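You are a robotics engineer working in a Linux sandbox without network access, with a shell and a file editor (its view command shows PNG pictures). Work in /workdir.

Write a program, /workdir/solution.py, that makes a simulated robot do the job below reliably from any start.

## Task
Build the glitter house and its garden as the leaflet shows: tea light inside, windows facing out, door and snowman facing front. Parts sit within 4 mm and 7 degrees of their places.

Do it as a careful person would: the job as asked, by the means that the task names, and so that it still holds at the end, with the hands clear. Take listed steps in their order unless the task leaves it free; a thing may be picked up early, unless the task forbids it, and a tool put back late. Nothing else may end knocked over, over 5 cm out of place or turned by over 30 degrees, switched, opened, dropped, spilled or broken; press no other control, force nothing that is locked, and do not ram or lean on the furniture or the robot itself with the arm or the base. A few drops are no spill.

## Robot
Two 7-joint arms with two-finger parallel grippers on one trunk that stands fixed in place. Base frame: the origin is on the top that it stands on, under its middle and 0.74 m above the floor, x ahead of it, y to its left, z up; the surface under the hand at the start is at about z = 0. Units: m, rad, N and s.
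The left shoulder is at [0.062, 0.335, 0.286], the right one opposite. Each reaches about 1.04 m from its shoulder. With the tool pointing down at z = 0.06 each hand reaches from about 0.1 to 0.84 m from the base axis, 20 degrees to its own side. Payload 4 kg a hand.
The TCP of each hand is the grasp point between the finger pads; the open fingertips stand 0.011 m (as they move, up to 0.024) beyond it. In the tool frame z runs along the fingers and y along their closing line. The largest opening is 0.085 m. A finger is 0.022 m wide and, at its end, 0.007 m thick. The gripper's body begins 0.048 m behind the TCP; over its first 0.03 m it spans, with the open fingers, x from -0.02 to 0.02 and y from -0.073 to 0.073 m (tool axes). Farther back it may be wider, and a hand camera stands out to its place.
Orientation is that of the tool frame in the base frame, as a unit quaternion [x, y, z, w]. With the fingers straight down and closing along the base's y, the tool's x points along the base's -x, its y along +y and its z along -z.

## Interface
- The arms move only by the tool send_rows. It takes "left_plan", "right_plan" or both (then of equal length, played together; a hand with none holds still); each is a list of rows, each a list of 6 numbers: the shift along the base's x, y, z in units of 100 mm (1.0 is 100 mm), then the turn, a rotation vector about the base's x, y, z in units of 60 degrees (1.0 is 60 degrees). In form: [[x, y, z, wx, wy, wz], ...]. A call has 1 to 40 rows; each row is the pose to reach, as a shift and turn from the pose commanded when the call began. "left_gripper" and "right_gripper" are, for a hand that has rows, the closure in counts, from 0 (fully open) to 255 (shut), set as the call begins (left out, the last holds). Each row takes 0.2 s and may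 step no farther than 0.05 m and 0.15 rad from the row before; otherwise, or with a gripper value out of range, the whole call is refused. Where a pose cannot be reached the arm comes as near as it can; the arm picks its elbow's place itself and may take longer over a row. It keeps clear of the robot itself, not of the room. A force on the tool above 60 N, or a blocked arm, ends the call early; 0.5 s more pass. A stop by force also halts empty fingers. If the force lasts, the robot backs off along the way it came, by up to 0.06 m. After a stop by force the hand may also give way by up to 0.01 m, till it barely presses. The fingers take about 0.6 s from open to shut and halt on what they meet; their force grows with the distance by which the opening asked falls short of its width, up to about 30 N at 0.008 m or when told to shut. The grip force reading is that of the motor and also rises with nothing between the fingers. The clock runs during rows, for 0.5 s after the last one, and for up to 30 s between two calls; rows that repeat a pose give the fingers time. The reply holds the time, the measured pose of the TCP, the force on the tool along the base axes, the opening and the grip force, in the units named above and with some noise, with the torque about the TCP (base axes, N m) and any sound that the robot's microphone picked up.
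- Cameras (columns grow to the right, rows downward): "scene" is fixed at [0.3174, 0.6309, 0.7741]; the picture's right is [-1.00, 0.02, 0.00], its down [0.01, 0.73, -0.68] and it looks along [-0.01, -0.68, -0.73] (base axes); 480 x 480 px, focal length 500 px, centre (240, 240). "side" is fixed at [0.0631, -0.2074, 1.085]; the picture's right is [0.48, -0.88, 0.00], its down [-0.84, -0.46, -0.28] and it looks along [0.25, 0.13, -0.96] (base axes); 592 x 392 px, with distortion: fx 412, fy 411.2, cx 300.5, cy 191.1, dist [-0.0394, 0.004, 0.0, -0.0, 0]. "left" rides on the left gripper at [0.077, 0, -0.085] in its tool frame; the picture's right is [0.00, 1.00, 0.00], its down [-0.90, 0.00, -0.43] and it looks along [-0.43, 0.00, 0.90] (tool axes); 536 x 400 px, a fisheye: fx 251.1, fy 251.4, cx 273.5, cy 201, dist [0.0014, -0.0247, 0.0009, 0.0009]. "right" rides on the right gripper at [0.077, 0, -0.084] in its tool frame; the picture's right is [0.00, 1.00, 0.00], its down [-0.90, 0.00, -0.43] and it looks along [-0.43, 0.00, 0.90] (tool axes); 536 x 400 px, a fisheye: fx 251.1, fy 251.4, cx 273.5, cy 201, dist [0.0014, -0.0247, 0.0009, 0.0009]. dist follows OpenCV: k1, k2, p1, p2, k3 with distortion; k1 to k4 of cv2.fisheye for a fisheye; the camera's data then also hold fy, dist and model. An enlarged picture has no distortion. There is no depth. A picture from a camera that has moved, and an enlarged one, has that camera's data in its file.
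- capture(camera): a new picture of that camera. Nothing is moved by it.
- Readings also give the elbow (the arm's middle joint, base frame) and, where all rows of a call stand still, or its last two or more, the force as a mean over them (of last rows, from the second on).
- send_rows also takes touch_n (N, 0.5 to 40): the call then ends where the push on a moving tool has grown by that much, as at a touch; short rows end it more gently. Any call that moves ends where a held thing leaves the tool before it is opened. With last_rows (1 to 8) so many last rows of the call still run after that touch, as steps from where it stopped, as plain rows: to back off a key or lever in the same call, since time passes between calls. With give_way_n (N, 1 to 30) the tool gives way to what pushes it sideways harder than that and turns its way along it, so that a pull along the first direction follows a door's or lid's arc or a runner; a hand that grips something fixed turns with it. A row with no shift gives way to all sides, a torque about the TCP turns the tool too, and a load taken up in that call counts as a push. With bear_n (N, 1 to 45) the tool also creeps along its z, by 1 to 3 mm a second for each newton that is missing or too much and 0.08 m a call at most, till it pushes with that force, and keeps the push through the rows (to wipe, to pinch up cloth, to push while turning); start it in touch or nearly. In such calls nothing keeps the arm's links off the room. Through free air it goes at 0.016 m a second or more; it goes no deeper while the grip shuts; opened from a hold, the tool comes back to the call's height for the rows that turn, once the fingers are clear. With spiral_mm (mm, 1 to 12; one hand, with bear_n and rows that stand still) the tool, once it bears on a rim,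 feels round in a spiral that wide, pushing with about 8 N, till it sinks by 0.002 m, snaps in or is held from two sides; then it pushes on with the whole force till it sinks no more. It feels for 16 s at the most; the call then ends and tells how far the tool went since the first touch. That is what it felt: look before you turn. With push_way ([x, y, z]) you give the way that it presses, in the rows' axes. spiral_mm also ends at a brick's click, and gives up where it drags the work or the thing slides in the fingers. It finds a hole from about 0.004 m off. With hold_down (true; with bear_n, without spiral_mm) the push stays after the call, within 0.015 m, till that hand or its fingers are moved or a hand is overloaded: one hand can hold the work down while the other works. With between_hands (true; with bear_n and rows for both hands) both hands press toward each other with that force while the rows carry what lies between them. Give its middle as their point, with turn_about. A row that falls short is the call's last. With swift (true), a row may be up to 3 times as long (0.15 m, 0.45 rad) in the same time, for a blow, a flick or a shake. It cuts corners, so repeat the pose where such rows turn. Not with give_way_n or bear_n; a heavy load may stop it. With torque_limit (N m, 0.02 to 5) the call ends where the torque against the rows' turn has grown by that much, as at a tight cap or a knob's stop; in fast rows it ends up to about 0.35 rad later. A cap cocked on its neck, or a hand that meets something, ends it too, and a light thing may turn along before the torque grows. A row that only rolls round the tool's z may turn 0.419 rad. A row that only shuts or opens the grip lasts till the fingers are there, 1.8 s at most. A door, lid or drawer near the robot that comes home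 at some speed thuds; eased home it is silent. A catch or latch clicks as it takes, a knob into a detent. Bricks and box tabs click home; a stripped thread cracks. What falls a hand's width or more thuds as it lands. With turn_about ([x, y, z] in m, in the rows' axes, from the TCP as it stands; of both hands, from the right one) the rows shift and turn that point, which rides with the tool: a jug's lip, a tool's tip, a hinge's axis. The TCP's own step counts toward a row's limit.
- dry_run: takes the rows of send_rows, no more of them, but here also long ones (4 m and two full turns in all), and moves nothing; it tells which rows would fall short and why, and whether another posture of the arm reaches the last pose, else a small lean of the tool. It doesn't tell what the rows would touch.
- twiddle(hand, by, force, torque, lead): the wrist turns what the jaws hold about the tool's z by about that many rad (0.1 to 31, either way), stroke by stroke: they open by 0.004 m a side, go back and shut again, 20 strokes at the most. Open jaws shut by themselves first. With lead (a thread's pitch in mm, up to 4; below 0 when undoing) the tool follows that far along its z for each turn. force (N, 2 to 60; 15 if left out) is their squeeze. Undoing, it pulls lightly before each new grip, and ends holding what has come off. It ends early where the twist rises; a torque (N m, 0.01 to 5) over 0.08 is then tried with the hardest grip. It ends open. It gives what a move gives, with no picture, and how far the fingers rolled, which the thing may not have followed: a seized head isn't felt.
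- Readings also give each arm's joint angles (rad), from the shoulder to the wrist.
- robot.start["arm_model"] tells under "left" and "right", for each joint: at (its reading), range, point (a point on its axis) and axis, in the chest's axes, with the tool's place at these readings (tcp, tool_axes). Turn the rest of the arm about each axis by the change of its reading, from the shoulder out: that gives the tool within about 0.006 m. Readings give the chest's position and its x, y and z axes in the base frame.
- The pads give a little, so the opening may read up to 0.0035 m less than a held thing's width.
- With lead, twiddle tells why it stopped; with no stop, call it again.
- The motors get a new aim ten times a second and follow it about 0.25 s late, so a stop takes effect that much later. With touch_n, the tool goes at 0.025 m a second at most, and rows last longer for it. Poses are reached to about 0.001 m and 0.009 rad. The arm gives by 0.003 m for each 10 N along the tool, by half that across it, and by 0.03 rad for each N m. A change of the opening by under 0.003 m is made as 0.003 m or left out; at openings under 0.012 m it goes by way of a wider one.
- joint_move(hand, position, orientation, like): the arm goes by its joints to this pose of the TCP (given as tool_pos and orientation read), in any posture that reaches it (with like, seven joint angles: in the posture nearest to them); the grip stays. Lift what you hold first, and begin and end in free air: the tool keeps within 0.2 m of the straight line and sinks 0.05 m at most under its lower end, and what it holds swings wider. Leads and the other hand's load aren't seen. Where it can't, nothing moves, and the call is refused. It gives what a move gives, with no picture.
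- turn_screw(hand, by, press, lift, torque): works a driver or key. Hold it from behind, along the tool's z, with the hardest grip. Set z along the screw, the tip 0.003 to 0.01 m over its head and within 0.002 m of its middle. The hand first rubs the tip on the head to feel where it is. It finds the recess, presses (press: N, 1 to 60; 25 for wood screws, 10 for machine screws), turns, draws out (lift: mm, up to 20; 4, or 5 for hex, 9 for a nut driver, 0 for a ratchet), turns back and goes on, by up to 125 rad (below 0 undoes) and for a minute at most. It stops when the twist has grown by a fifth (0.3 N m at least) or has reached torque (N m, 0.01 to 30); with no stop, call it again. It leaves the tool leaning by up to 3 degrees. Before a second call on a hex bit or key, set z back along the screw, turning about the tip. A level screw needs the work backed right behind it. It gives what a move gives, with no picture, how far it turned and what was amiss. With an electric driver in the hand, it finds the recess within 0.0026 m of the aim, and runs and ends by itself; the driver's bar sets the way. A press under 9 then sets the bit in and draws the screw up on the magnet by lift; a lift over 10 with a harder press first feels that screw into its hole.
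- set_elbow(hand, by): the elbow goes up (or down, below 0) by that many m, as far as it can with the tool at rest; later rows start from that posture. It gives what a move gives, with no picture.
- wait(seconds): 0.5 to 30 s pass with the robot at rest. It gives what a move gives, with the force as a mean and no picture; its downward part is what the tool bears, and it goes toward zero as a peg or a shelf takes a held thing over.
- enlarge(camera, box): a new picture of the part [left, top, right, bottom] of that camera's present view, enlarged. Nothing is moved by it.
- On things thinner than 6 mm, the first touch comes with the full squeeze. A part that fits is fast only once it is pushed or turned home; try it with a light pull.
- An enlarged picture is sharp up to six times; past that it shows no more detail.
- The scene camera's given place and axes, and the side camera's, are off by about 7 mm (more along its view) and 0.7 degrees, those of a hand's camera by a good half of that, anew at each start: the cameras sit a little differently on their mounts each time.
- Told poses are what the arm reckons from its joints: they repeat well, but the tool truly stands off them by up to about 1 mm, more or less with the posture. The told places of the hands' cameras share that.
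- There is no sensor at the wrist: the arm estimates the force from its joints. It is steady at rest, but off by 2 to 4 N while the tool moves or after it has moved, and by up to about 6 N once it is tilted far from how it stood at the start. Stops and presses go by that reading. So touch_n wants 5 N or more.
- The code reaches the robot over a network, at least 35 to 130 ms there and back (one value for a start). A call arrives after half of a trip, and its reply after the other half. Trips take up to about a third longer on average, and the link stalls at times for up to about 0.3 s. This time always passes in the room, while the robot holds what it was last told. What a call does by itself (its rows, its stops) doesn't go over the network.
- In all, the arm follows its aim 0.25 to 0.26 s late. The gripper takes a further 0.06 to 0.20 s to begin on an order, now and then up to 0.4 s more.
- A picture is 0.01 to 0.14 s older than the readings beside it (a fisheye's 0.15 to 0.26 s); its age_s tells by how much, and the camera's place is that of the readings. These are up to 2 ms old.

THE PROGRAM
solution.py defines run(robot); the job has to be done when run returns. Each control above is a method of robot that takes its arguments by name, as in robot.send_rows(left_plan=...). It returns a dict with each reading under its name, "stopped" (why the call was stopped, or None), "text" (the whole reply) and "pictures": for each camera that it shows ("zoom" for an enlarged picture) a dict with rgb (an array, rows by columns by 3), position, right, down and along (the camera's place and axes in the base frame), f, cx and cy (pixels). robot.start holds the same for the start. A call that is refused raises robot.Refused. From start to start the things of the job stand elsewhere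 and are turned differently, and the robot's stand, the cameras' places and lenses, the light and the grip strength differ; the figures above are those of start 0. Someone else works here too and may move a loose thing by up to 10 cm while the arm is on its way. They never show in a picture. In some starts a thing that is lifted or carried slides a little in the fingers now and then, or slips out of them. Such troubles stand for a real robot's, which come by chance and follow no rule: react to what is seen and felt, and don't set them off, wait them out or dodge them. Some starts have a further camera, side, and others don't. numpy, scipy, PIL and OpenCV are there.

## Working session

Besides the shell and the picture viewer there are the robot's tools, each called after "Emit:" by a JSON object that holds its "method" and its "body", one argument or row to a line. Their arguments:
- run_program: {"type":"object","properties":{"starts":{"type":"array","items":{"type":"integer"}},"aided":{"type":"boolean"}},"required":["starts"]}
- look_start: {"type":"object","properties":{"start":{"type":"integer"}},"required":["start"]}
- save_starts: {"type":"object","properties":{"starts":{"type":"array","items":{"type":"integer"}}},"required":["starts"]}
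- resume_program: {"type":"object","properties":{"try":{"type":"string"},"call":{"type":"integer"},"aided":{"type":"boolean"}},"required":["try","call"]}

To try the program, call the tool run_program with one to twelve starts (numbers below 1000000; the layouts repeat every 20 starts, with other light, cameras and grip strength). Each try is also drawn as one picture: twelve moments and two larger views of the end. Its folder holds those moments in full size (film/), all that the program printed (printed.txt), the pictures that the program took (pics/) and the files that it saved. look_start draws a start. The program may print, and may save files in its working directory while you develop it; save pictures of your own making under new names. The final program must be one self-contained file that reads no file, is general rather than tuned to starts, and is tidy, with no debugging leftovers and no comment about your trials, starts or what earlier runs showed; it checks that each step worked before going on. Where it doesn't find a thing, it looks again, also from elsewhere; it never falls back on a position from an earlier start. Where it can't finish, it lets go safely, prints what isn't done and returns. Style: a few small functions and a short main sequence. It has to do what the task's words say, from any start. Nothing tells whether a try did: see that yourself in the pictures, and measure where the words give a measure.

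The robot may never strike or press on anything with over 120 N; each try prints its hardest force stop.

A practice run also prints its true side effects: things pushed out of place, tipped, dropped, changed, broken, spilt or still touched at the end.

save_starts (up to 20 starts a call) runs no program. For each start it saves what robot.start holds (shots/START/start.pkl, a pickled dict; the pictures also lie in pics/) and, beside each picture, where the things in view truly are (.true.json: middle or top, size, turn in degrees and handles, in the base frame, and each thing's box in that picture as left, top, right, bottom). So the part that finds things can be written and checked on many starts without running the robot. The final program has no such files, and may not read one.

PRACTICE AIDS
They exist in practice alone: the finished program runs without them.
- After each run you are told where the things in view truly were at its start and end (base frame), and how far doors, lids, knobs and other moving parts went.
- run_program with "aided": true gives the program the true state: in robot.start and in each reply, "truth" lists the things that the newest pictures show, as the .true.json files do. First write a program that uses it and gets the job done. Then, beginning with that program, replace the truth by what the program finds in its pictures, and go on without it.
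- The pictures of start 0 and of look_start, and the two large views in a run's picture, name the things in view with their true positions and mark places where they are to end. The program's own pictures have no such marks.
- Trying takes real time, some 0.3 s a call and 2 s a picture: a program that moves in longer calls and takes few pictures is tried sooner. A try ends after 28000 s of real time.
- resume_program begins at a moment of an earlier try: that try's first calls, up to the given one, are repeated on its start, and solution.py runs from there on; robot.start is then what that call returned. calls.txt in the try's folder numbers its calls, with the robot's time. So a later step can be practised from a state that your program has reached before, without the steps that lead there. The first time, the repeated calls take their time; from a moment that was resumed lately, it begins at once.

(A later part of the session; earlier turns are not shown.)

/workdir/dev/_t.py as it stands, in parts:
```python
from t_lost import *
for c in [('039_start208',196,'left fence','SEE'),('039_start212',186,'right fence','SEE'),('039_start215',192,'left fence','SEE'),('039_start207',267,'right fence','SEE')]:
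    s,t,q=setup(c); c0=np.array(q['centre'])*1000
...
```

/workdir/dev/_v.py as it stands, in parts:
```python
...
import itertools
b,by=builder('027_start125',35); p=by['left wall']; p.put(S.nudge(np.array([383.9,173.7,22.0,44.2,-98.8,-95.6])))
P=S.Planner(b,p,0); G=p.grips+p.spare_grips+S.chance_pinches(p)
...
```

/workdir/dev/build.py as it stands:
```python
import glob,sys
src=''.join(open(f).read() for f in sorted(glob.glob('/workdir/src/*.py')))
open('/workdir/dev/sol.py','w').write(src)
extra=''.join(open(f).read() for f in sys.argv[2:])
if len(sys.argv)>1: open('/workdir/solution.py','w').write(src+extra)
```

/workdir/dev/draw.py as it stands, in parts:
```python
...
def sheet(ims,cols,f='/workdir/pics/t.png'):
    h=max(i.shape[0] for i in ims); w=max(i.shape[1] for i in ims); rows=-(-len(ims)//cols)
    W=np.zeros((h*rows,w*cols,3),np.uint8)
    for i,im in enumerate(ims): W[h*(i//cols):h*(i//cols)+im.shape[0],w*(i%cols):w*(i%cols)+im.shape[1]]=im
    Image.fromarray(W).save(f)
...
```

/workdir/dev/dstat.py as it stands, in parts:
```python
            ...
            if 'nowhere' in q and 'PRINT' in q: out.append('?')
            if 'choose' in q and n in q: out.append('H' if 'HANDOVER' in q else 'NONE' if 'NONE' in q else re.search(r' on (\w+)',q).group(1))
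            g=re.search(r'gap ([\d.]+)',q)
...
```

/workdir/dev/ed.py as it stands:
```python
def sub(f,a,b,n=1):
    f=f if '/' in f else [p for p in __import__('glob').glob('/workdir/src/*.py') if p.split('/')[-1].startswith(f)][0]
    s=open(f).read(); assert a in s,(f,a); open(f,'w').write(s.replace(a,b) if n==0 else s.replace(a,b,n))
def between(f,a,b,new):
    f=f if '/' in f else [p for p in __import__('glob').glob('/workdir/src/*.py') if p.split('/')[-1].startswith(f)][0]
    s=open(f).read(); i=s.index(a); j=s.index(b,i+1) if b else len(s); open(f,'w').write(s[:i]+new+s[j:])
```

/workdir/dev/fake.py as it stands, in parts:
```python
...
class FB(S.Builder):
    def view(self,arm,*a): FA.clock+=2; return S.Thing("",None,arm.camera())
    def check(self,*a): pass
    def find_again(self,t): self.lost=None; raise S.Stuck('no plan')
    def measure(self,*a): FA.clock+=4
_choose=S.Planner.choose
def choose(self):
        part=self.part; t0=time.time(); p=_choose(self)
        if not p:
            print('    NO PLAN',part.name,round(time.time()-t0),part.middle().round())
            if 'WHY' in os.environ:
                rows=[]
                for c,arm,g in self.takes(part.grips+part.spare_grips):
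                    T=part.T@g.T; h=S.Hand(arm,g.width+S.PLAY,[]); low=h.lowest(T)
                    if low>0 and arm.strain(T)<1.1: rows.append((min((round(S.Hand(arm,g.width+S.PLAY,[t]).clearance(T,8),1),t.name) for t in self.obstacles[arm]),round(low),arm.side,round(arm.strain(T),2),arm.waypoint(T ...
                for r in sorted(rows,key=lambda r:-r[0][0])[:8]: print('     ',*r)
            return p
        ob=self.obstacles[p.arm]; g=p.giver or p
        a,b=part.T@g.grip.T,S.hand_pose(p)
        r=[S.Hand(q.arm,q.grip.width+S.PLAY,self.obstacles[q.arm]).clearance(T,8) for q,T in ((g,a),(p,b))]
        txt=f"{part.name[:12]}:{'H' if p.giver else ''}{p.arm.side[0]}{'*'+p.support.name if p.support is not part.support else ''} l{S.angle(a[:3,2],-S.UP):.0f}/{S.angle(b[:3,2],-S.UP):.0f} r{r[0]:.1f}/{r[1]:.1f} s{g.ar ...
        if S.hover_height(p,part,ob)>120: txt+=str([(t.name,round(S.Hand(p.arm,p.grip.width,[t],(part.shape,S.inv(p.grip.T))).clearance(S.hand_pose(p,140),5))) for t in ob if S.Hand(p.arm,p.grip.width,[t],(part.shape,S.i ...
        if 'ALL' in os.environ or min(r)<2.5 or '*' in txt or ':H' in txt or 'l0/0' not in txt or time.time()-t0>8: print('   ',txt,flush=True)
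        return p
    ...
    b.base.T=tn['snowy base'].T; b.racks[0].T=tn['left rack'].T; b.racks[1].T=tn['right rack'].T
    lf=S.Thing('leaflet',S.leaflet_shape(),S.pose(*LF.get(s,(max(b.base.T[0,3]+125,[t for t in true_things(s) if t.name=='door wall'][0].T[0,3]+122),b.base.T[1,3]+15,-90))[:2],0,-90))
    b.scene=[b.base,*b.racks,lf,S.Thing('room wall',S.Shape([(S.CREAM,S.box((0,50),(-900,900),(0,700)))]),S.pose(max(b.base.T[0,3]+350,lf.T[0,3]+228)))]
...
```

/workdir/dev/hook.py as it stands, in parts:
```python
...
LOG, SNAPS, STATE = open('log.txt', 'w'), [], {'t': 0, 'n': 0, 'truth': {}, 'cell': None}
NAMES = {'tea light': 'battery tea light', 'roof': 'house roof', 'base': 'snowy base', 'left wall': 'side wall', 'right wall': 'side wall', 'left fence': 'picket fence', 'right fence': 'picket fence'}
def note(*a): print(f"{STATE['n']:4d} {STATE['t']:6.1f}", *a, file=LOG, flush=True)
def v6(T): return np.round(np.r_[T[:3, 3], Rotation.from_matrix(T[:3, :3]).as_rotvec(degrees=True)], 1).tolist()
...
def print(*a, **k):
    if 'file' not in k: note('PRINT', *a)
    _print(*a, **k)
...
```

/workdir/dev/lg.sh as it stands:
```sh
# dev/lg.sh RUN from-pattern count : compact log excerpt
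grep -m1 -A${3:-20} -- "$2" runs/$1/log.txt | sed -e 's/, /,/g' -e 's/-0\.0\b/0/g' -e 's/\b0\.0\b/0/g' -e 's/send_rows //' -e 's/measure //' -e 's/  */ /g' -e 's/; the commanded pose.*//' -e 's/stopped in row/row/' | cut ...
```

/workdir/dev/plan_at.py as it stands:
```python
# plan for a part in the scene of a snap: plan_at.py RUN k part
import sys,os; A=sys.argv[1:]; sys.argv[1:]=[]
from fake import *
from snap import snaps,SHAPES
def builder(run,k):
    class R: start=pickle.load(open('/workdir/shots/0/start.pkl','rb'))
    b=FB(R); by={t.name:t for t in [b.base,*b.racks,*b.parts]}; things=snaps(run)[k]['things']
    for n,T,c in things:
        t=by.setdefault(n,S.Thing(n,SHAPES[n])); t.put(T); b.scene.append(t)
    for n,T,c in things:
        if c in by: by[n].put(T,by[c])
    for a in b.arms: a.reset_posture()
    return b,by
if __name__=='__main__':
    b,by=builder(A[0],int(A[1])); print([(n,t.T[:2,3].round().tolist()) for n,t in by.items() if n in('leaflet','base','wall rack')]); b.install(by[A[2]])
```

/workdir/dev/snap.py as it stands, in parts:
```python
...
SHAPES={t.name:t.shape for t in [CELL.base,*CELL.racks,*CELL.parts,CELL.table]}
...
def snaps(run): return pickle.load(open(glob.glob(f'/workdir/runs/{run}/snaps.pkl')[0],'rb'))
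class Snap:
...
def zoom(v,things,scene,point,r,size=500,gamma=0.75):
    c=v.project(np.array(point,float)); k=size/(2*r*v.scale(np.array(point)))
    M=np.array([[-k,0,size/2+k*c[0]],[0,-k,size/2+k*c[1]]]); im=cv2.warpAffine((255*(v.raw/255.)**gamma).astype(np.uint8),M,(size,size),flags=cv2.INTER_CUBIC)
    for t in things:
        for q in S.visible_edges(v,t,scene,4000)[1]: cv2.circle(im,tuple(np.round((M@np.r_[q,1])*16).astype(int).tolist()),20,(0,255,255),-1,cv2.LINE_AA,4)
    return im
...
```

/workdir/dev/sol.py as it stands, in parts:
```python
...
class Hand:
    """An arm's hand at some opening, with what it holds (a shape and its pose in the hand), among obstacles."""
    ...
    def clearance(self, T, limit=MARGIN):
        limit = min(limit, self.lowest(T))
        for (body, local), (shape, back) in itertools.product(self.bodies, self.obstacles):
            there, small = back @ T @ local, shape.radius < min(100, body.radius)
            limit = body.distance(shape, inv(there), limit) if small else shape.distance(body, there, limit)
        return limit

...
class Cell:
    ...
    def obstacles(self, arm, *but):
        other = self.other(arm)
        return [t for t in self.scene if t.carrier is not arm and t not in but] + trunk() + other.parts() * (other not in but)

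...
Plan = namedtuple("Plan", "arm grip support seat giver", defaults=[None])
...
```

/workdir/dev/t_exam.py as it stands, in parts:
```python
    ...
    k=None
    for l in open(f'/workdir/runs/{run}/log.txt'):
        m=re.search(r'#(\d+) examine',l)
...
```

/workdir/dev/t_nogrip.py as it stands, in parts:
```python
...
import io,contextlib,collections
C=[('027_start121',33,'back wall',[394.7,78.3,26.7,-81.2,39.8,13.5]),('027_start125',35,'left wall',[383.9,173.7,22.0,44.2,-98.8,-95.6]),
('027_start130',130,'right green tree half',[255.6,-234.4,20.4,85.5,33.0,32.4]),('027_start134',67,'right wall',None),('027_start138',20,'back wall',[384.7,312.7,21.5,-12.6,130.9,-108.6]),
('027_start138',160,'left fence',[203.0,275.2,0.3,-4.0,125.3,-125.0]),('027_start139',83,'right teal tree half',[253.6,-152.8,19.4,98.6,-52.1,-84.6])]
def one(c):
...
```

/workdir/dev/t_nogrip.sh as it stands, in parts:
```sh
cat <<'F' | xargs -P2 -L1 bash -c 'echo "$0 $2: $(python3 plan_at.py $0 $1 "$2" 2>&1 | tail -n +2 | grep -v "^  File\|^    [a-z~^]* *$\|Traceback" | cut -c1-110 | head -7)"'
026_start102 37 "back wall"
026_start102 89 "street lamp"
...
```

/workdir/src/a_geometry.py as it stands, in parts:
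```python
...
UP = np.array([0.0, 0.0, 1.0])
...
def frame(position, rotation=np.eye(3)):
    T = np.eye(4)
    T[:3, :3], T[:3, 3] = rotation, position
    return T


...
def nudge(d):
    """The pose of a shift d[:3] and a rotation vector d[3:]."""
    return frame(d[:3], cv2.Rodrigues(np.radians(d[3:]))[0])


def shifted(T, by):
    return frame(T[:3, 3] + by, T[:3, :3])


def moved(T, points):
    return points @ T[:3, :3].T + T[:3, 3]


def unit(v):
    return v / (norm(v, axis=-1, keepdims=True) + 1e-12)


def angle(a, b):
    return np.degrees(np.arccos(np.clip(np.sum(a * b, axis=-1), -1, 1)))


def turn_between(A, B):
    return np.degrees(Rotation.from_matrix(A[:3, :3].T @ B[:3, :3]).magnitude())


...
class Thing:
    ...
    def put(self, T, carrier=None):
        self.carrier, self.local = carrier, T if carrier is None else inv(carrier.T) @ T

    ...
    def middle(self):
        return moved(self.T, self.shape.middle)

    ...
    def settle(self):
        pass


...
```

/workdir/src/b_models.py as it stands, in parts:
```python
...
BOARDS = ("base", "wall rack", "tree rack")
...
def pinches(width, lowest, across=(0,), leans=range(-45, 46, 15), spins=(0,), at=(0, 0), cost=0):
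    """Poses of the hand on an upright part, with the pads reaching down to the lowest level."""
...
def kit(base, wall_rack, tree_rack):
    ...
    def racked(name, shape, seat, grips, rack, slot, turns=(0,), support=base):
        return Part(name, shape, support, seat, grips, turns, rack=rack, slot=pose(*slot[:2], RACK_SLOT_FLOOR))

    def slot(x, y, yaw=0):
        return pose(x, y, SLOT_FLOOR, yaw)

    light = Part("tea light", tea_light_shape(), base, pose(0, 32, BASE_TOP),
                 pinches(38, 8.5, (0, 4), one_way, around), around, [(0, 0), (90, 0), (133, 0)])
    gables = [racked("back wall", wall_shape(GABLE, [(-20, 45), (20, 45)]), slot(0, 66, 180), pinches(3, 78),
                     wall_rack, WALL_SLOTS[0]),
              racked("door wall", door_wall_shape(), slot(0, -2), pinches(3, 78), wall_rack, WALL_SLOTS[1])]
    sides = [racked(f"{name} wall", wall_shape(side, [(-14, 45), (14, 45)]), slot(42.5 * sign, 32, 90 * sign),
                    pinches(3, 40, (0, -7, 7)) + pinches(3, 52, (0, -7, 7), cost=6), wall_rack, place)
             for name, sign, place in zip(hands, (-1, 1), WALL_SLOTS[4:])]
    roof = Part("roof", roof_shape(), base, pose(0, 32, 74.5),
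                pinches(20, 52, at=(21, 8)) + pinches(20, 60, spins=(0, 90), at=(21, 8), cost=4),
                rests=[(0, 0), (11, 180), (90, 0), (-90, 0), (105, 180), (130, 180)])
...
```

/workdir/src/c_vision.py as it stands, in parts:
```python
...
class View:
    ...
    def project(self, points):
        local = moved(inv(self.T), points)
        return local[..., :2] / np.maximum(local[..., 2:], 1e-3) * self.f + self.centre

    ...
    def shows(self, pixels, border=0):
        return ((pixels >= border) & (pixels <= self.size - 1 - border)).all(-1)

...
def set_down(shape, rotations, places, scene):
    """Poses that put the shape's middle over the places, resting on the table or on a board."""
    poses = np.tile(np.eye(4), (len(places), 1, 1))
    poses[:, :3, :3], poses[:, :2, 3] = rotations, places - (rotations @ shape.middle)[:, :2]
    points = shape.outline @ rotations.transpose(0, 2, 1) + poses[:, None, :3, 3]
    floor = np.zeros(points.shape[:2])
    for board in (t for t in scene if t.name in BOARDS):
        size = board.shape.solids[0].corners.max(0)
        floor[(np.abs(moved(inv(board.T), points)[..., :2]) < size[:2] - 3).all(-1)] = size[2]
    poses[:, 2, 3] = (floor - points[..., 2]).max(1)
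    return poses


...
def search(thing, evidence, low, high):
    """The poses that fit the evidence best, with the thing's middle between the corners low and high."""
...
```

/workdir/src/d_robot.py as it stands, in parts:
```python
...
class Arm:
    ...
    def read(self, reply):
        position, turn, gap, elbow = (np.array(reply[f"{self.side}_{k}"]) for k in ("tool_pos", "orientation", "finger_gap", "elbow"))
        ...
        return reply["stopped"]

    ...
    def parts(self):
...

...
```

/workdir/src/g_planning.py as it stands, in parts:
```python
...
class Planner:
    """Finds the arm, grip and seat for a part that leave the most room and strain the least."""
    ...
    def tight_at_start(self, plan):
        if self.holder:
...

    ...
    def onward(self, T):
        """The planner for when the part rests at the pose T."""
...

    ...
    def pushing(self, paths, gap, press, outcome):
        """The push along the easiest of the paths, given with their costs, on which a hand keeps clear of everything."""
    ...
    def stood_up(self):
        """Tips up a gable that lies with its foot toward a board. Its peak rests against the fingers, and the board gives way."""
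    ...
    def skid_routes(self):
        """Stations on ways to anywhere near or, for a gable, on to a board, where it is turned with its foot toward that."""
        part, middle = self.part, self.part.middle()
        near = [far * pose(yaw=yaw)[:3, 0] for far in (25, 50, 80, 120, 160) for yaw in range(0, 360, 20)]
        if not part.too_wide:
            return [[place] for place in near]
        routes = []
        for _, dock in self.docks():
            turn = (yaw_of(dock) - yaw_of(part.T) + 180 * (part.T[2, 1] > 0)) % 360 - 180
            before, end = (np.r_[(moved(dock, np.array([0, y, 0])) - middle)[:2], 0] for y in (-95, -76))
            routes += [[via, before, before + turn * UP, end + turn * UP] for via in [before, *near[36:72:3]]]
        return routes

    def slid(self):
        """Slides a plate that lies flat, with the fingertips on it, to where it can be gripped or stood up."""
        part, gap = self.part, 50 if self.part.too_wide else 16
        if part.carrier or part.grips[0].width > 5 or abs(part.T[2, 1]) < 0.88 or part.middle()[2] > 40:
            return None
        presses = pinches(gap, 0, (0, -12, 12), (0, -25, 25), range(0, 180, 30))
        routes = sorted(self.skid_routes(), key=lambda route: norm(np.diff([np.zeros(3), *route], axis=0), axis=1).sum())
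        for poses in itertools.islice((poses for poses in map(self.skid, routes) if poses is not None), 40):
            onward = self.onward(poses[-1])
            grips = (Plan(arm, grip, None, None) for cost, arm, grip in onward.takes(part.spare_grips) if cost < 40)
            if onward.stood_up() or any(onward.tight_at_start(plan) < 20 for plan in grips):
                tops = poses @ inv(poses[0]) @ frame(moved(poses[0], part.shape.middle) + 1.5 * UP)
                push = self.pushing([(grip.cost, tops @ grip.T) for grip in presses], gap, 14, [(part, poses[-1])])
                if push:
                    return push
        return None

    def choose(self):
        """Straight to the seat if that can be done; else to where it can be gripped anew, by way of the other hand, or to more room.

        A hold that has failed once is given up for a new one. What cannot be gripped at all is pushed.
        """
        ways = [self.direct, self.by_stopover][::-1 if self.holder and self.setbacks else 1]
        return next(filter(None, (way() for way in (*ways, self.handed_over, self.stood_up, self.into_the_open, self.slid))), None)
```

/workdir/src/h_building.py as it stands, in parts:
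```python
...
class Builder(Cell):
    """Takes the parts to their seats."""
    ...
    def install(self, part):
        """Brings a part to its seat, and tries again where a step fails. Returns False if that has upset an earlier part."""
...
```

```bash
cd /workdir/dev; python3 - <<'E'
from ed import *
sub('./fake.py','''        ob=self.obstacles[p.arm]; g=p.giver or p
''','''        if isinstance(p,S.Push):
            T=p.outcome[-1][1]; print('    PUSH',part.name,p.arm.side,'press',p.press,len(p.path),'rows',part.middle().round(),'->',S.moved(T,part.shape.middle).round(),'turn',round(S.turn_between(T,part.T)),'lean',round(S.angle(p.path[0][:3,2],-S.UP)),'strain',round(max(map(p.arm.strain,p.path)),2),'t',round(time.time()-t0),flush=True); return p
        ob=self.obstacles[p.arm]; g=p.giver or p
''')
sub('./fake.py','''    def check(self,*a): pass
''','''    def check(self,*a): pass
    def examine(self,*a): return True
''')
E
cat > t_push.py <<'E'
import sys; B=sys.argv[1:]; sys.argv[1:]=[]
from plan_at import *
from multiprocessing import Pool
import io,contextlib,re,traceback
C=[('039_start200','door wall'),('039_start203','back wall'),('039_start205','back wall'),('039_start207','right fence'),('039_start208','back wall'),('039_start219','back wall'),('039_start219','right wall'),
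('027_start121','back wall'),('027_start138','back wall'),('026_start102','back wall'),('027_start125','left wall'),('027_start130','right green tree half'),('027_start139','right teal tree half'),('027_start138','left fence')]
def one(c):
  o=io.StringIO()
  with contextlib.redirect_stdout(o):
    run,name=c; l=[l for l in open(f'/workdir/runs/{run}/log.txt') if f'examine {name}' in l and '2v True' in l][-1]
    k=int(re.search(r'#(\d+)',l).group(1)); v=eval(re.search(r'col [\d.]+ (\[.*?\])',l).group(1)); b,by=builder(run,k); p=by[name]; p.put(S.nudge(np.array(v)))
    b.parts=[q for q in b.parts if q is p or q.carrier is q.support or b.parts.index(q)>b.parts.index(p)]
    print(run,name,'call',l.split()[0],p.middle().round())
    try: b.install(p)
    except S.Stuck as e: print('   STUCK',e)
    except Exception: print(traceback.format_exc()[-600:])
  return o.getvalue()
with Pool(2) as P:
    for r in P.imap(one,[C[int(i)] for i in B] or C,1): print(r,end='',flush=True)
E
OMP_NUM_THREADS=1 timeout 560 python3 t_push.py
```

```text
039_start200 door wall call 302 [ 299. -191.   12.]
    NO PLAN door wall 17 [ 299. -191.   13.]
door wall: there is no way to handle it
   STUCK no plan
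039_start203 back wall call 328 [237. 474.   7.]
    PUSH back wall left press 14 44 rows [237. 474.   9.] -> [294. 479.   2.] turn 54 lean 25 strain 0.53 t 7
    PUSH back wall left press 0 44 rows [294. 479.   2.] -> [294. 387.  58.] turn 95 lean 0 strain 0.85 t 0
    back wall:l l16/15 r8.0/8.0 s0.63/0.80 h20 t1
039_start205 back wall call 439 [545. 392.   1.]
    PUSH back wall left press 14 66 rows [545. 392.   2.] -> [523. 350.   2.] turn 103 lean 0 strain 0.43 t 7
    PUSH back wall left press 0 44 rows [523. 350.   2.] -> [431. 350.  58.] turn 95 lean 0 strain 0.41 t 0
    back wall:l l5/0 r8.0/8.0 s0.60/0.44 h20 t1
039_start207 right fence call 1713 [268.  10.  22.]
    NO PLAN right fence 119 [268.  10.  22.]
right fence: there is no way to handle it
   STUCK no plan
039_start208 back wall call 331 [552. 263.   1.]
    NO PLAN back wall 90 [552. 263.   2.]
back wall: there is no way to handle it
   STUCK no plan
039_start219 back wall call 424 [490. 324.   1.]
    PUSH back wall left press 14 62 rows [490. 324.   2.] -> [423. 322.   2.] turn 96 lean 0 strain 0.59 t 5
    PUSH back wall left press 0 44 rows [423. 322.   2.] -> [331. 322.  58.] turn 95 lean 0 strain 0.71 t 0
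    back wall:l l30/30 r8.0/8.0 s0.74/0.73 h20 t1
039_start219 right wall call 801 [283.  99.  22.]
    NO PLAN right wall 90 [283.  99.  22.]
right wall: there is no way to handle it
   STUCK no plan
027_start121 back wall call 224 [413. 135.  27.]
    NO PLAN back wall 5 [413. 135.  27.]
back wall: there is no way to handle it
   STUCK no plan
027_start138 back wall call 156 [398. 256.  11.]
    NO PLAN back wall 17 [398. 256.  12.]
back wall: there is no way to handle it
   STUCK no plan
026_start102 back wall call 276 [478. 220.  68.]
    back wall:l*table l36/36 r8.0/8.0 s0.55/0.60 h8 t33
    back wall:l l54/30 r8.0/8.0 s0.62/0.56 h20 t1
027_start125 left wall call 244 [356. 197.  21.]
    left wall:l*table l2/2 r4.8/4.7 s0.65/0.55 h8 t86
    left wall:Hl l2/0 r5.0/8.0 s0.62/0.34 h86 t2
027_start130 right green tree half call 755 [ 290. -272.   20.]
    NO PLAN right green tree half 92 [ 290. -272.   20.]
right green tree half: there is no way to handle it
   STUCK no plan
027_start139 right teal tree half call 533 [ 203. -156.   13.]
    NO PLAN right teal tree half 56 [ 203. -156.   13.]
right teal tree half: there is no way to handle it
   STUCK no plan
027_start138 left fence call 964 [205. 251.   0.]
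    NO PLAN left fence 70 [205. 251.   2.]
left fence: there is no way to handle it
   STUCK no plan
```

```bash
cd /workdir/dev; cat > t_push2.py <<'E'
import sys; B=sys.argv[1:]; sys.argv[1:]=[]
from plan_at import *
from multiprocessing import Pool
import io,contextlib,re,traceback,collections,time
C=eval(re.search(r'\nC=(\[.*?\])\ndef',open('t_push.py').read(),re.S).group(1))
def one(c):
  o=io.StringIO()
  with contextlib.redirect_stdout(o):
    run,name=c; l=[l for l in open(f'/workdir/runs/{run}/log.txt') if f'examine {name}' in l and '2v True' in l][-1]
    k=int(re.search(r'#(\d+)',l).group(1)); v=eval(re.search(r'col [\d.]+ (\[.*?\])',l).group(1)); b,by=builder(run,k); p=by[name]; p.put(S.nudge(np.array(v)))
    N=collections.Counter(); P=S.Planner(b,p,0); t0=time.time()
    def wrap(n):
        f=getattr(P,n)
        def g(*a):
            r=f(*a); N[n,r is not None]+=1; return r
        setattr(P,n,g)
    wrap('skid'); wrap('pushing')
    r=P.slid()
    best=sorted(((min((round(float(S.Hand(b.arms[0],16,[t]).clearance(S.frame(p.middle()+9*S.UP)@g.T,8)),1),t.name) for t in P.obstacles[b.arms[0]] if t.name not in S.BOARDS and S.norm(t.middle()-p.middle())<t.shape.radius+200)) for g in S.pinches(16, 0, (0, -12, 12), (0, -25, 25), range(0, 180, 30))),reverse=True)
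    print(run,name,k,p.middle().round(),'tilt',round(S.angle(p.T[:3,1],S.UP)),r is not None,dict(N),'t',round(time.time()-t0),best[0],sum(x[0]>4 for x in best))
  return o.getvalue()
with Pool(2) as P:
    for r in P.imap(one,[C[int(i)] for i in B] or C,1): print(r,end='',flush=True)
E
OMP_NUM_THREADS=1 timeout 560 python3 t_push2.py 0 3 4 6 7 8 11 12 13; cat > _v.py <<'E'
from snap import *
import re
ims=[]
for run,name in [('027_start121','back wall'),('027_start138','back wall'),('027_start130','right green tree half'),('027_start139','right teal tree half'),('027_start138','left fence'),('039_start208','back wall')]:
    l=[l for l in open(f'/workdir/runs/{run}/log.txt') if f'examine {name}' in l and '2v True' in l][-1]
    k=int(re.search(r'#(\d+)',l).group(1)); v=np.array(eval(re.search(r'col [\d.]+ (\[.*?\])',l).group(1))); p=S.moved(S.nudge(v),SHAPES[name].middle)
    k=max(j for j in range(k) if snaps(run)[j]['label']=='spot'); s=Snap(run,k)
    w=max(s.views,key=lambda v:v.shows(v.project(p),40)+S.unit(v.T[:3,3]-p)[2]/2); ims.append(zoom(w,[s.by['leaflet']],s.scene,p,130,340))
sheet(ims,3)
E
python3 _v.py
```

```text
039_start200 door wall 41 [ 299. -191.   12.] tilt 20 False {('skid', False): 780} t 11 (8.0, 'back wall') 86
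039_start207 right fence 269 [268.  10.  22.] tilt 0 False {('skid', False): 86, ('skid', True): 4} t 4 (8.0, 'back wall') 8
039_start208 back wall 44 [552. 263.   1.] tilt 180 False {('skid', True): 40, ('pushing', False): 40, ('pushing', True): 14, ('skid', False): 34} t 89 (8.0, 'door wall') 9
039_start219 right wall 93 [283.  99.  22.] tilt 0 False {('skid', True): 40, ('skid', False): 23} t 6 (8.0, 'door wall') 95
027_start121 back wall 33 [413. 135.  27.] tilt 145 False {} t 0 (8.0, 'door wall') 54
027_start138 back wall 20 [398. 256.  11.] tilt 169 False {('skid', False): 780} t 12 (8.0, 'door wall') 88
027_start130 right green tree half 130 [ 290. -272.   20.] tilt 0 False {('skid', True): 40, ('skid', False): 6, ('pushing', False): 4} t 40 (-2.1, 'left green tree half') 0
027_start139 right teal tree half 83 [ 203. -156.   13.] tilt 32 False {} t 0 (8.0, 'back wall') 80
027_start138 left fence 160 [205. 251.   0.] tilt 180 False {('skid', True): 9, ('skid', False): 81} t 2 (8.0, 'back wall') 84
```

View /workdir/pics/t.png

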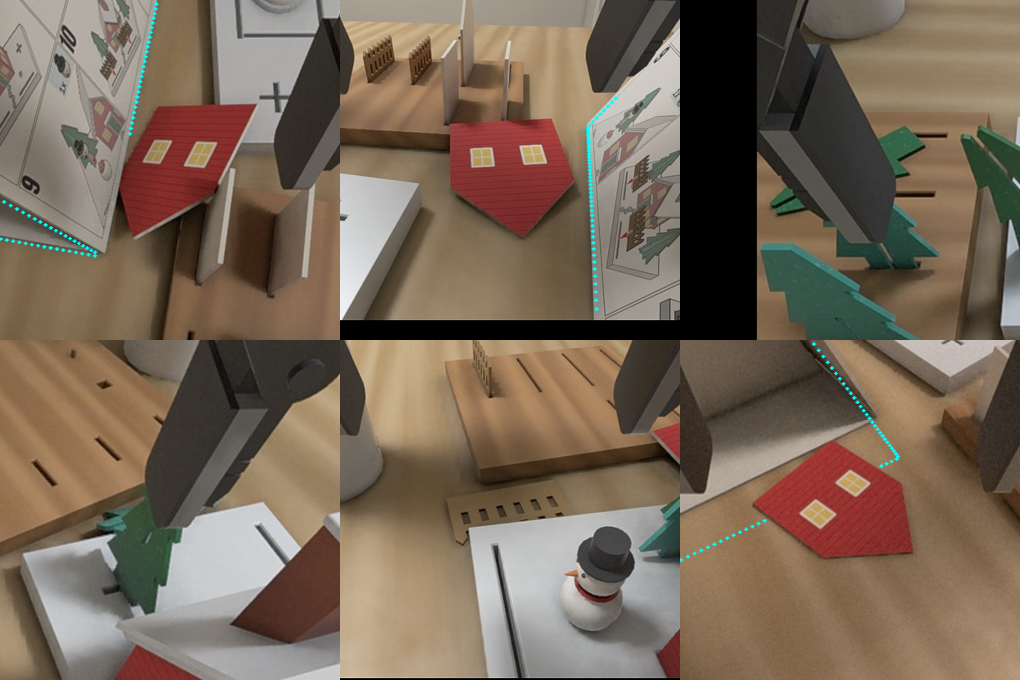

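```bash
cd /workdir/dev; cat > _e.py <<'E'
from ed import *
sub('c','''        size = board.shape.solids[0].corners.max(0)
        floor[(np.abs(moved(inv(board.T), points)[..., :2]) < size[:2] - 3).all(-1)] = size[2]
''','''        size, local = board.shape.solids[0].corners.max(0), moved(inv(board.T), points)
        floor = np.where((np.abs(local[..., :2]) < size[:2] - 3).all(-1), size[2] + points[..., 2] - local[..., 2], floor)
''')
between('g','        for poses in itertools.islice((poses','                tops = ','''        for poses in itertools.islice((poses for poses in map(self.skid, routes) if poses is not None), 40):
            if self.onward(poses[-1]).stood_up() if part.too_wide else all(self.onward(T).can_be_gripped() for T in poses[-3::2]):
''')
sub('g','''    def slid(self''','''    def can_be_gripped(self):
        takes = self.takes(self.part.spare_grips)
        return any(cost + self.tight_at_start(Plan(arm, grip, None, None)) < np.inf for cost, arm, grip in takes)

    def slid(self''')
E
python3 _e.py; python3 build.py;  OMP_NUM_THREADS=1 timeout 560 python3 t_push2.py 3 6 13;  OMP_NUM_THREADS=1 timeout 560 python3 t_push.py 3 6; grep -h "spot.*leaflet" ../runs/039_start208/log.txt | head -2
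```

```text
039_start207 right fence 269 [268.  10.  22.] tilt 0 False {('skid', False): 86, ('skid', True): 4, ('pushing', False): 3} t 53 (8.0, 'back wall') 8
039_start219 right wall 93 [283.  99.  22.] tilt 0 True {('skid', True): 15, ('skid', False): 4, ('pushing', True): 1} t 4 (8.0, 'door wall') 95
027_start138 left fence 160 [205. 251.   0.] tilt 180 False {('skid', True): 9, ('skid', False): 81} t 4 (8.0, 'back wall') 84
039_start207 right fence call 1713 [268.  10.  22.]
    NO PLAN right fence 176 [268.  10.  22.]
right fence: there is no way to handle it
   STUCK no plan
039_start219 right wall call 801 [283.  99.  22.]
    right wall:l*table l0/0 r3.9/4.7 s0.62/0.63 h8 t66
    right wall:Hr l0/0 r4.5/8.0 s0.82/0.48 h86 t1
  51   84.8 spot #1 leaflet 0.68 [494.4, 16.0, 0.0, 0.0, 0.0, -87.6]
```

```bash
cd /workdir/dev; cat > _e.py <<'E'
from ed import *
sub('g','for y in (-95, -76))','for y in (-76 - min(19, abs(turn)), -76))')
between('g','    def slid(self','    def choose(','''    def slid(self):
        """Slides a plate that lies flat, with the fingertips on it, to where it can be gripped or stood up, or part of that way."""
        part = self.part
        if part.carrier or part.grips[0].width > 5 or abs(part.T[2, 1]) < 0.88 or part.middle()[2] > 40:
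            return None
        gap, reach = (50, 0.1) if part.too_wide else (16, 0.3)
        spots = np.array([(0, 0, 0), (1, 0, 0), (-1, 0, 0), UP, -UP]) * reach * np.ptp(part.shape.corners, axis=0) @ part.T[:2, :3].T
        hand = Hand(None, gap, [t for t in self.cell.scene if t is not part and t.name not in BOARDS])
        presses = [grip for at in spots for grip in pinches(gap, 1.5, (0,), (0, -25, 25), range(0, 180, 30), at, norm(at) / 4)
                   if hand.clearance(shifted(grip.T, part.middle() + 5 * UP), 4) >= 4]
        routes = sorted(self.skid_routes(), key=lambda route: norm(np.diff([np.zeros(3), *route], axis=0), axis=1).sum())
        for poses in itertools.islice((poses for poses in map(self.skid, routes) if poses is not None), 40 * bool(presses)):
            if self.onward(poses[-1]).stood_up() if part.too_wide else all(self.onward(T).can_be_gripped() for T in poses[-3::2]):
                tops = poses @ inv(poses[0]) @ frame(moved(poses[0], part.shape.middle))
                unturned = sum(turn_between(T, poses[0]) < 0.1 for T in poses)
                for count in [len(poses)] + [unturned] * (6 < unturned < len(poses)):
                    push = self.pushing([(grip.cost, tops[:count] @ grip.T) for grip in presses], gap, 14, [(part, poses[count - 1])])
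                    if push:
                        return push
        return None

''')
E
python3 _e.py; python3 build.py;  OMP_NUM_THREADS=1 timeout 560 python3 t_push2.py 3 4 8 11; python3 resume.py 039_start205 "examine back wall .* 2v True"; bash lg.sh 2>/dev/null; cd ..; grep -n "back wall" runs/039_start205/log.txt | grep "2v True" | cut -c1-170
```

```text
call 143
55: 143  327.7 fit_closely #19 examine back wall 0.99 2v True col 0.91 [436.2, 330.6, 21.5, -72.7, 82.6, -71.0] true[0.8, 0.2, -0.5] y-98.0/-98 t100/99.7
66: 180  431.5 fit_closely #24 examine back wall 0.94 2v True col 0.71 [433.4, 326.5, 21.4, -72.8, 82.8, -71.2] true[0.7, -0.5, 0.7] y-98.0/-99 t100/99.8
74: 204  503.5 fit_closely #28 examine back wall 0.92 2v True col 0.70 [432.2, 313.4, 21.6, -72.8, 83.1, -71.4] true[-0.1, -0.1, 0.7] y-99.0/-99 t100/100.0
87: 244  594.0 fit_closely #33 examine back wall 0.85 2v True col 0.76 [495.6, 372.8, 0.8, 89.7, -1.0, 0.1] true[1.0, -0.3, 0.9] y0.0/-1 t90/89.7
105: 290  690.1 fit_closely #39 examine back wall 0.9 2v True col 0.69 [517.0, 381.7, 0.0, 90.4, -2.0, -2.1] true[0.7, 0.7, 2.4] y-3.0/-3 t90/90.4
111: 306  740.7 fit_closely #42 examine back wall 0.9 2v True col 0.75 [517.0, 381.9, 0.1, 90.4, -2.1, -2.1] true[0.7, 0.6, 2.3] y-3.0/-3 t90/90.4
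121: 336  824.1 fit_closely #46 examine back wall 0.92 2v True col 0.80 [517.1, 381.7, 0.1, 90.3, -2.0, -2.1] true[0.6, 0.7, 2.2] y-3.0/-3 t90/90.3
134: 373  908.7 fit_closely #51 examine back wall 0.84 2v True col 0.74 [511.4, 415.1, 0.5, 89.8, 6.0, 5.5] true[-0.9, -0.1, 1.6] y8.0/7 t90/90.0
145: 398  972.0 fit_closely #55 examine back wall 0.78 2v True col 0.72 [537.9, 446.4, 0.4, 89.9, -10.8, -11.3] true[0.5, 1.3, 2.0] y-14.0/-14 t90/90.4
156: 439 1063.5 fit_closely #60 examine back wall 0.87 2v True col 0.74 [558.3, 449.8, 1.6, 90.4, -11.0, -9.6] true[0.2, 0.1, 1.3] y-13.0/-13 t90/90.9multiprocessing.pool.RemoteTraceback: 
"""
Traceback (most recent call last):
  File "/workdir/dev/t_push2.py", line 18, in one
    r=P.slid()
  File "/workdir/dev/sol.py", line 1710, in slid
    for count in [len(poses)] + [unturned] * (6 < unturned < len(poses)):
                                ~~~~~~~~~~~^~~~~~~~~~~~~~~~~~~~~~~~~~~~~
TypeError: can't multiply sequence by non-int of type 'numpy.bool'
"""

The above exception was the direct cause of the following exception:

Traceback (most recent call last):
  File "/workdir/dev/t_push2.py", line 23, in <module>
    for r in P.imap(one,[C[int(i)] for i in B] or C,1): print(r,end='',flush=True)
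             ~~~~~~^^^^^^^^^^^^^^^^^^^^^^^^^^^^^^^^^^^
TypeError: can't multiply sequence by non-int of type 'numpy.bool'
```

```bash
cd /workdir/dev; cat > _e.py <<'E'
from ed import *
sub('g','''                for count in [len(poses)] + [unturned] * (6 < unturned < len(poses)):''','''                for count in (len(poses), unturned) if 6 < unturned < len(poses) else (len(poses),):''')
E
python3 _e.py; python3 build.py; cat > hook_stop.py <<'E'


def build(self):
    wall = self.parts[1]; wall.put(wall.T); self.lost = wall; self.parts[0].settle(); self.install(wall)
Builder.build = build
E
python3 resume.py 039_start205 "examine back wall .* 2v True" hook_stop.py; (OMP_NUM_THREADS=1 timeout 900 python3 t_push2.py 3 4 8 11 > /tmp/p2.txt 2>&1 &)
```

```text
call 143
```

Emit:
{"method": "resume_program", "body": {
  "try": "039_start205",
  "call": 143,
  "aided": true
}}

```text
start 205: the program ran to its end; ended at 402 s after 19 calls; force stops 0; side effects: none; picture: runs/043_start205/film.png
truly, at the start (base frame, m): snowy base middle [0.353, 0.016, 0.013], turned -99.0 degrees; battery tea light middle [0.283, 0.233, 0.037], turned 90.0 degrees; door wall middle [0.374, 0.345, 0.066], turned -90.0 degrees; back wall middle [0.43, 0.345, 0.066], turned -90.0 degrees; side wall middle [0.378, 0.233, 0.042], turned -90.0 degrees; side wall middle [0.43, 0.233, 0.042], turned -90.0 degrees; house roof middle [0.429, -0.421, 0.049], turned -56.0 degrees; green tree half middle [0.253, -0.227, 0.057], turned -90.0 degrees; teal tree half middle [0.365, -0.227, 0.057], turned -90.0 degrees; green tree half middle [0.309, -0.227, 0.057], turned -90.0 degrees; teal tree half middle [0.421, -0.227, 0.057], turned -90.0 degrees; picket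 fence middle [0.263, 0.345, 0.029], turned -90.0 degrees; picket fence middle [0.318, 0.345, 0.029], turned -90.0 degrees; snowman body middle [0.479, -0.235, 0.015], turned -84.0 degrees; snowman head middle [0.182, -0.188, 0.015], turned -5.0 degrees; street lamp middle [0.263, -0.383, 0.053], turned -90.0 degrees
truly, at the end (base frame, m): snowy base middle [0.353, 0.016, 0.013], turned -99.0 degrees; battery tea light middle [0.385, 0.01, 0.04], turned 151.0 degrees; door wall middle [0.374, 0.345, 0.066], turned -90.0 degrees; back wall middle [0.495, 0.322, 0.011], turned -98.0 degrees; side wall middle [0.378, 0.233, 0.042], turned -90.0 degrees; side wall middle [0.43, 0.233, 0.042], turned -90.0 degrees; house roof middle [0.429, -0.421, 0.049], turned -56.0 degrees; green tree half middle [0.253, -0.227, 0.057], turned -90.0 degrees; teal tree half middle [0.365, -0.227, 0.057], turned -90.0 degrees; green tree half middle [0.309, -0.227, 0.057], turned -90.0 degrees; teal tree half middle [0.421, -0.227, 0.057], turned -90.0 degrees; picket fence middle [0.263, 0.345, 0.029], turned -90.0 degrees; picket fence middle [0.318, 0.345, 0.029], turned -90.0 degrees; snowman body middle [0.479, -0.235, 0.015], turned -84.0 degrees; snowman head middle [0.182, -0.188, 0.015], turned -5.0 degrees; street lamp middle [0.263, -0.383, 0.053], turned -90.0 degrees
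)); return r
               ~~~~^^^^^^^^^^^^^
  File "solution.py", line 2057, in <lambda>
    logged(Planner, 'choose', lambda s, p: plan_text(s.part, p))
                                           ~~~~~~~~~^^^^^^^^^^^
  File "solution.py", line 2055, in plan_text
    rest = p.giver.seat if p.giver else t.T
                           ^^^^^^^
AttributeError: 'Push' object has no attribute 'giver'
```

```bash
cd /workdir; cat /tmp/p2.txt; bash dev/lg.sh 043_start205 "" 60 190
```

```text
039_start207 right fence 269 [268.  10.  22.] tilt 0 False {('skid', False): 86, ('skid', True): 4, ('pushing', False): 3} t 8 (8.0, 'back wall') 8
039_start208 back wall 44 [552. 263.   1.] tilt 180 True {('skid', True): 3, ('pushing', False): 3, ('pushing', True): 2} t 1 (8.0, 'door wall') 9
027_start138 back wall 20 [398. 256.  11.] tilt 169 False {('skid', False): 780} t 12 (8.0, 'door wall') 88
027_start130 right green tree half 130 [ 290. -272.   20.] tilt 0 False {} t 1 (-2.1, 'left green tree half') 0
 152 343.8 spot #0 back wall 0.68 [435.7,330.8,19.6,-73.1,81.5,-72.0]
 155 366.1 fit_closely #1 examine back wall 0.86 1v True col 0.79 [436.3,331.2,20.8,-73.0,82.5,-71.4] true[0.8,-0.4,0.2] y-98.0/-98 t100/99.7
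 158 380.6 fit_closely #2 examine back wall 0.94 2v True col 0.71 [436.2,330.8,20.8,-72.6,82.5,-71.2] true[0.8,0,0.1] y-98.0/-98 t100/99.6
 158 380.6 find_again back wall
 162 396.7 Traceback (most recent call last):
 File "solution.py",line 2076,in run
 try: _run(robot)
 ~~~~^^^^^^^
 File "solution.py",line 1971,in run
 builder.build()
 ~~~~~~~~~~~~~^^
 File "solution.py",line 2099,in build
 wall = self.parts[1]; wall.put(wall.T); self.lost = wall; self.parts[0].settle(); self.install(wall)
 ~~~~~~~~~~~~^^^^^^
 File "solution.py",line 2041,in new
 try: r = old(self,*a,**k)
 ~~~^^^^^^^^^^^^^^^
 File "solution.py",line 1933,in install
 self.move(part,int(setbacks))
 ~~~~~~~~~^^^^^^^^^^^^^^^^^^^^^
 File "solution.py",line 1896,in move
 plan = Planner(self,part,setbacks).choose()
 File "solution.py",line 2043,in new
 note(name,text(self,r,*a)); return r
 ~~~~^^^^^^^^^^^^^
 File "solution.py",line 2057,in <lambda>
 logged(Planner,'choose',lambda s,p: plan_text(s.part,p))
 ~~~~~~~~~^^^^^^^^^^^
 File "solution.py",line 2055,in plan_text
 rest = p.giver.seat if p.giver else t.T
 ^^^^^^^
AttributeError: 'Push' object has no attribute 'giver'

 162 396.7 PRINT )); return r
 ~~~~^^^^^^^^^^^^^
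 File "solution.py",line 2057,in <lambda>
 logged(Planner,'choose',lambda s,p: plan_text(s.part,p))
 ~~~~~~~~~^^^^^^^^^^^
 File "solution.py",line 2055,in plan_text
 rest = p.giver.seat if p.giver else t.T
 ^^^^^^^
AttributeError: 'Push' object has no attribute 'giver'

 162 396.7 END real 99 cpu 51
```

```bash
cd /workdir/dev; python3 - <<'E'
from ed import *
sub('./hook.py','''    rest = p.giver.seat''','''    if isinstance(p, Push): return f"PUSH {t.name} {p.arm.side} press {p.press} rows {len(p.path)} lean {angle(p.path[0][:3, 2], -UP):.0f} turn {turn_between(p.path[0], p.path[-1]):.0f} to {v6(p.outcome[-1][1])}"
    rest = p.giver.seat''')
sub('./dstat.py',"out.append('H' if","out.append(('slide' if 'press 14' in q else 'tip') if 'PUSH' in q else 'H' if")
E
python3 resume.py 039_start205 "examine back wall .* 2v True" hook_stop.py
```

```text
call 143
```

Emit:
{"method": "resume_program", "body": {
  "try": "039_start205",
  "call": 143,
  "aided": true
}}

```text
start 205: the program ran to its end; ended at 1659 s after 425 calls; force stops 0; side effects: none; picture: runs/044_start205/film.png
truly, at the start (base frame, m): snowy base middle [0.353, 0.016, 0.013], turned -99.0 degrees; battery tea light middle [0.283, 0.233, 0.037], turned 90.0 degrees; door wall middle [0.374, 0.345, 0.066], turned -90.0 degrees; back wall middle [0.43, 0.345, 0.066], turned -90.0 degrees; side wall middle [0.378, 0.233, 0.042], turned -90.0 degrees; side wall middle [0.43, 0.233, 0.042], turned -90.0 degrees; house roof middle [0.429, -0.421, 0.049], turned -56.0 degrees; green tree half middle [0.253, -0.227, 0.057], turned -90.0 degrees; teal tree half middle [0.365, -0.227, 0.057], turned -90.0 degrees; green tree half middle [0.309, -0.227, 0.057], turned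 -90.0 degrees; teal tree half middle [0.421, -0.227, 0.057], turned -90.0 degrees; picket fence middle [0.263, 0.345, 0.029], turned -90.0 degrees; picket fence middle [0.318, 0.345, 0.029], turned -90.0 degrees; snowman body middle [0.479, -0.235, 0.015], turned -84.0 degrees; snowman head middle [0.182, -0.188, 0.015], turned -5.0 degrees; street lamp middle [0.263, -0.383, 0.053], turned -90.0 degrees
truly, at the end (base frame, m): snowy base middle [0.353, 0.016, 0.013], turned -99.0 degrees; battery tea light middle [0.385, 0.01, 0.04], turned 151.0 degrees; door wall middle [0.374, 0.345, 0.066], turned -90.0 degrees; back wall middle [0.497, 0.31, 0.011], turned -91.0 degrees; side wall middle [0.378, 0.233, 0.042], turned -90.0 degrees; side wall middle [0.43, 0.233, 0.042], turned -90.0 degrees; house roof middle [0.429, -0.421, 0.049], turned -56.0 degrees; green tree half middle [0.253, -0.227, 0.057], turned -90.0 degrees; teal tree half middle [0.365, -0.227, 0.057], turned -90.0 degrees; green tree half middle [0.309, -0.227, 0.057], turned -90.0 degrees; teal tree half middle [0.421, -0.227, 0.057], turned -90.0 degrees; picket fence middle [0.263, 0.345, 0.029], turned -90.0 degrees; picket fence middle [0.318, 0.345, 0.029], turned -90.0 degrees; snowman body middle [0.479, -0.235, 0.015], turned -84.0 degrees; snowman head middle [0.182, -0.188, 0.015], turned -5.0 degrees; street lamp middle [0.263, -0.383, 0.053], turned -90.0 degrees
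Stopped, as the back wall does not get to its place. Not in place: back wall, door wall, left wall, right wall, roof, left green tree half, right green tree half, left teal tree half, right teal tree half, street lamp, snowman body, snowman head, left fence, right fence.
```

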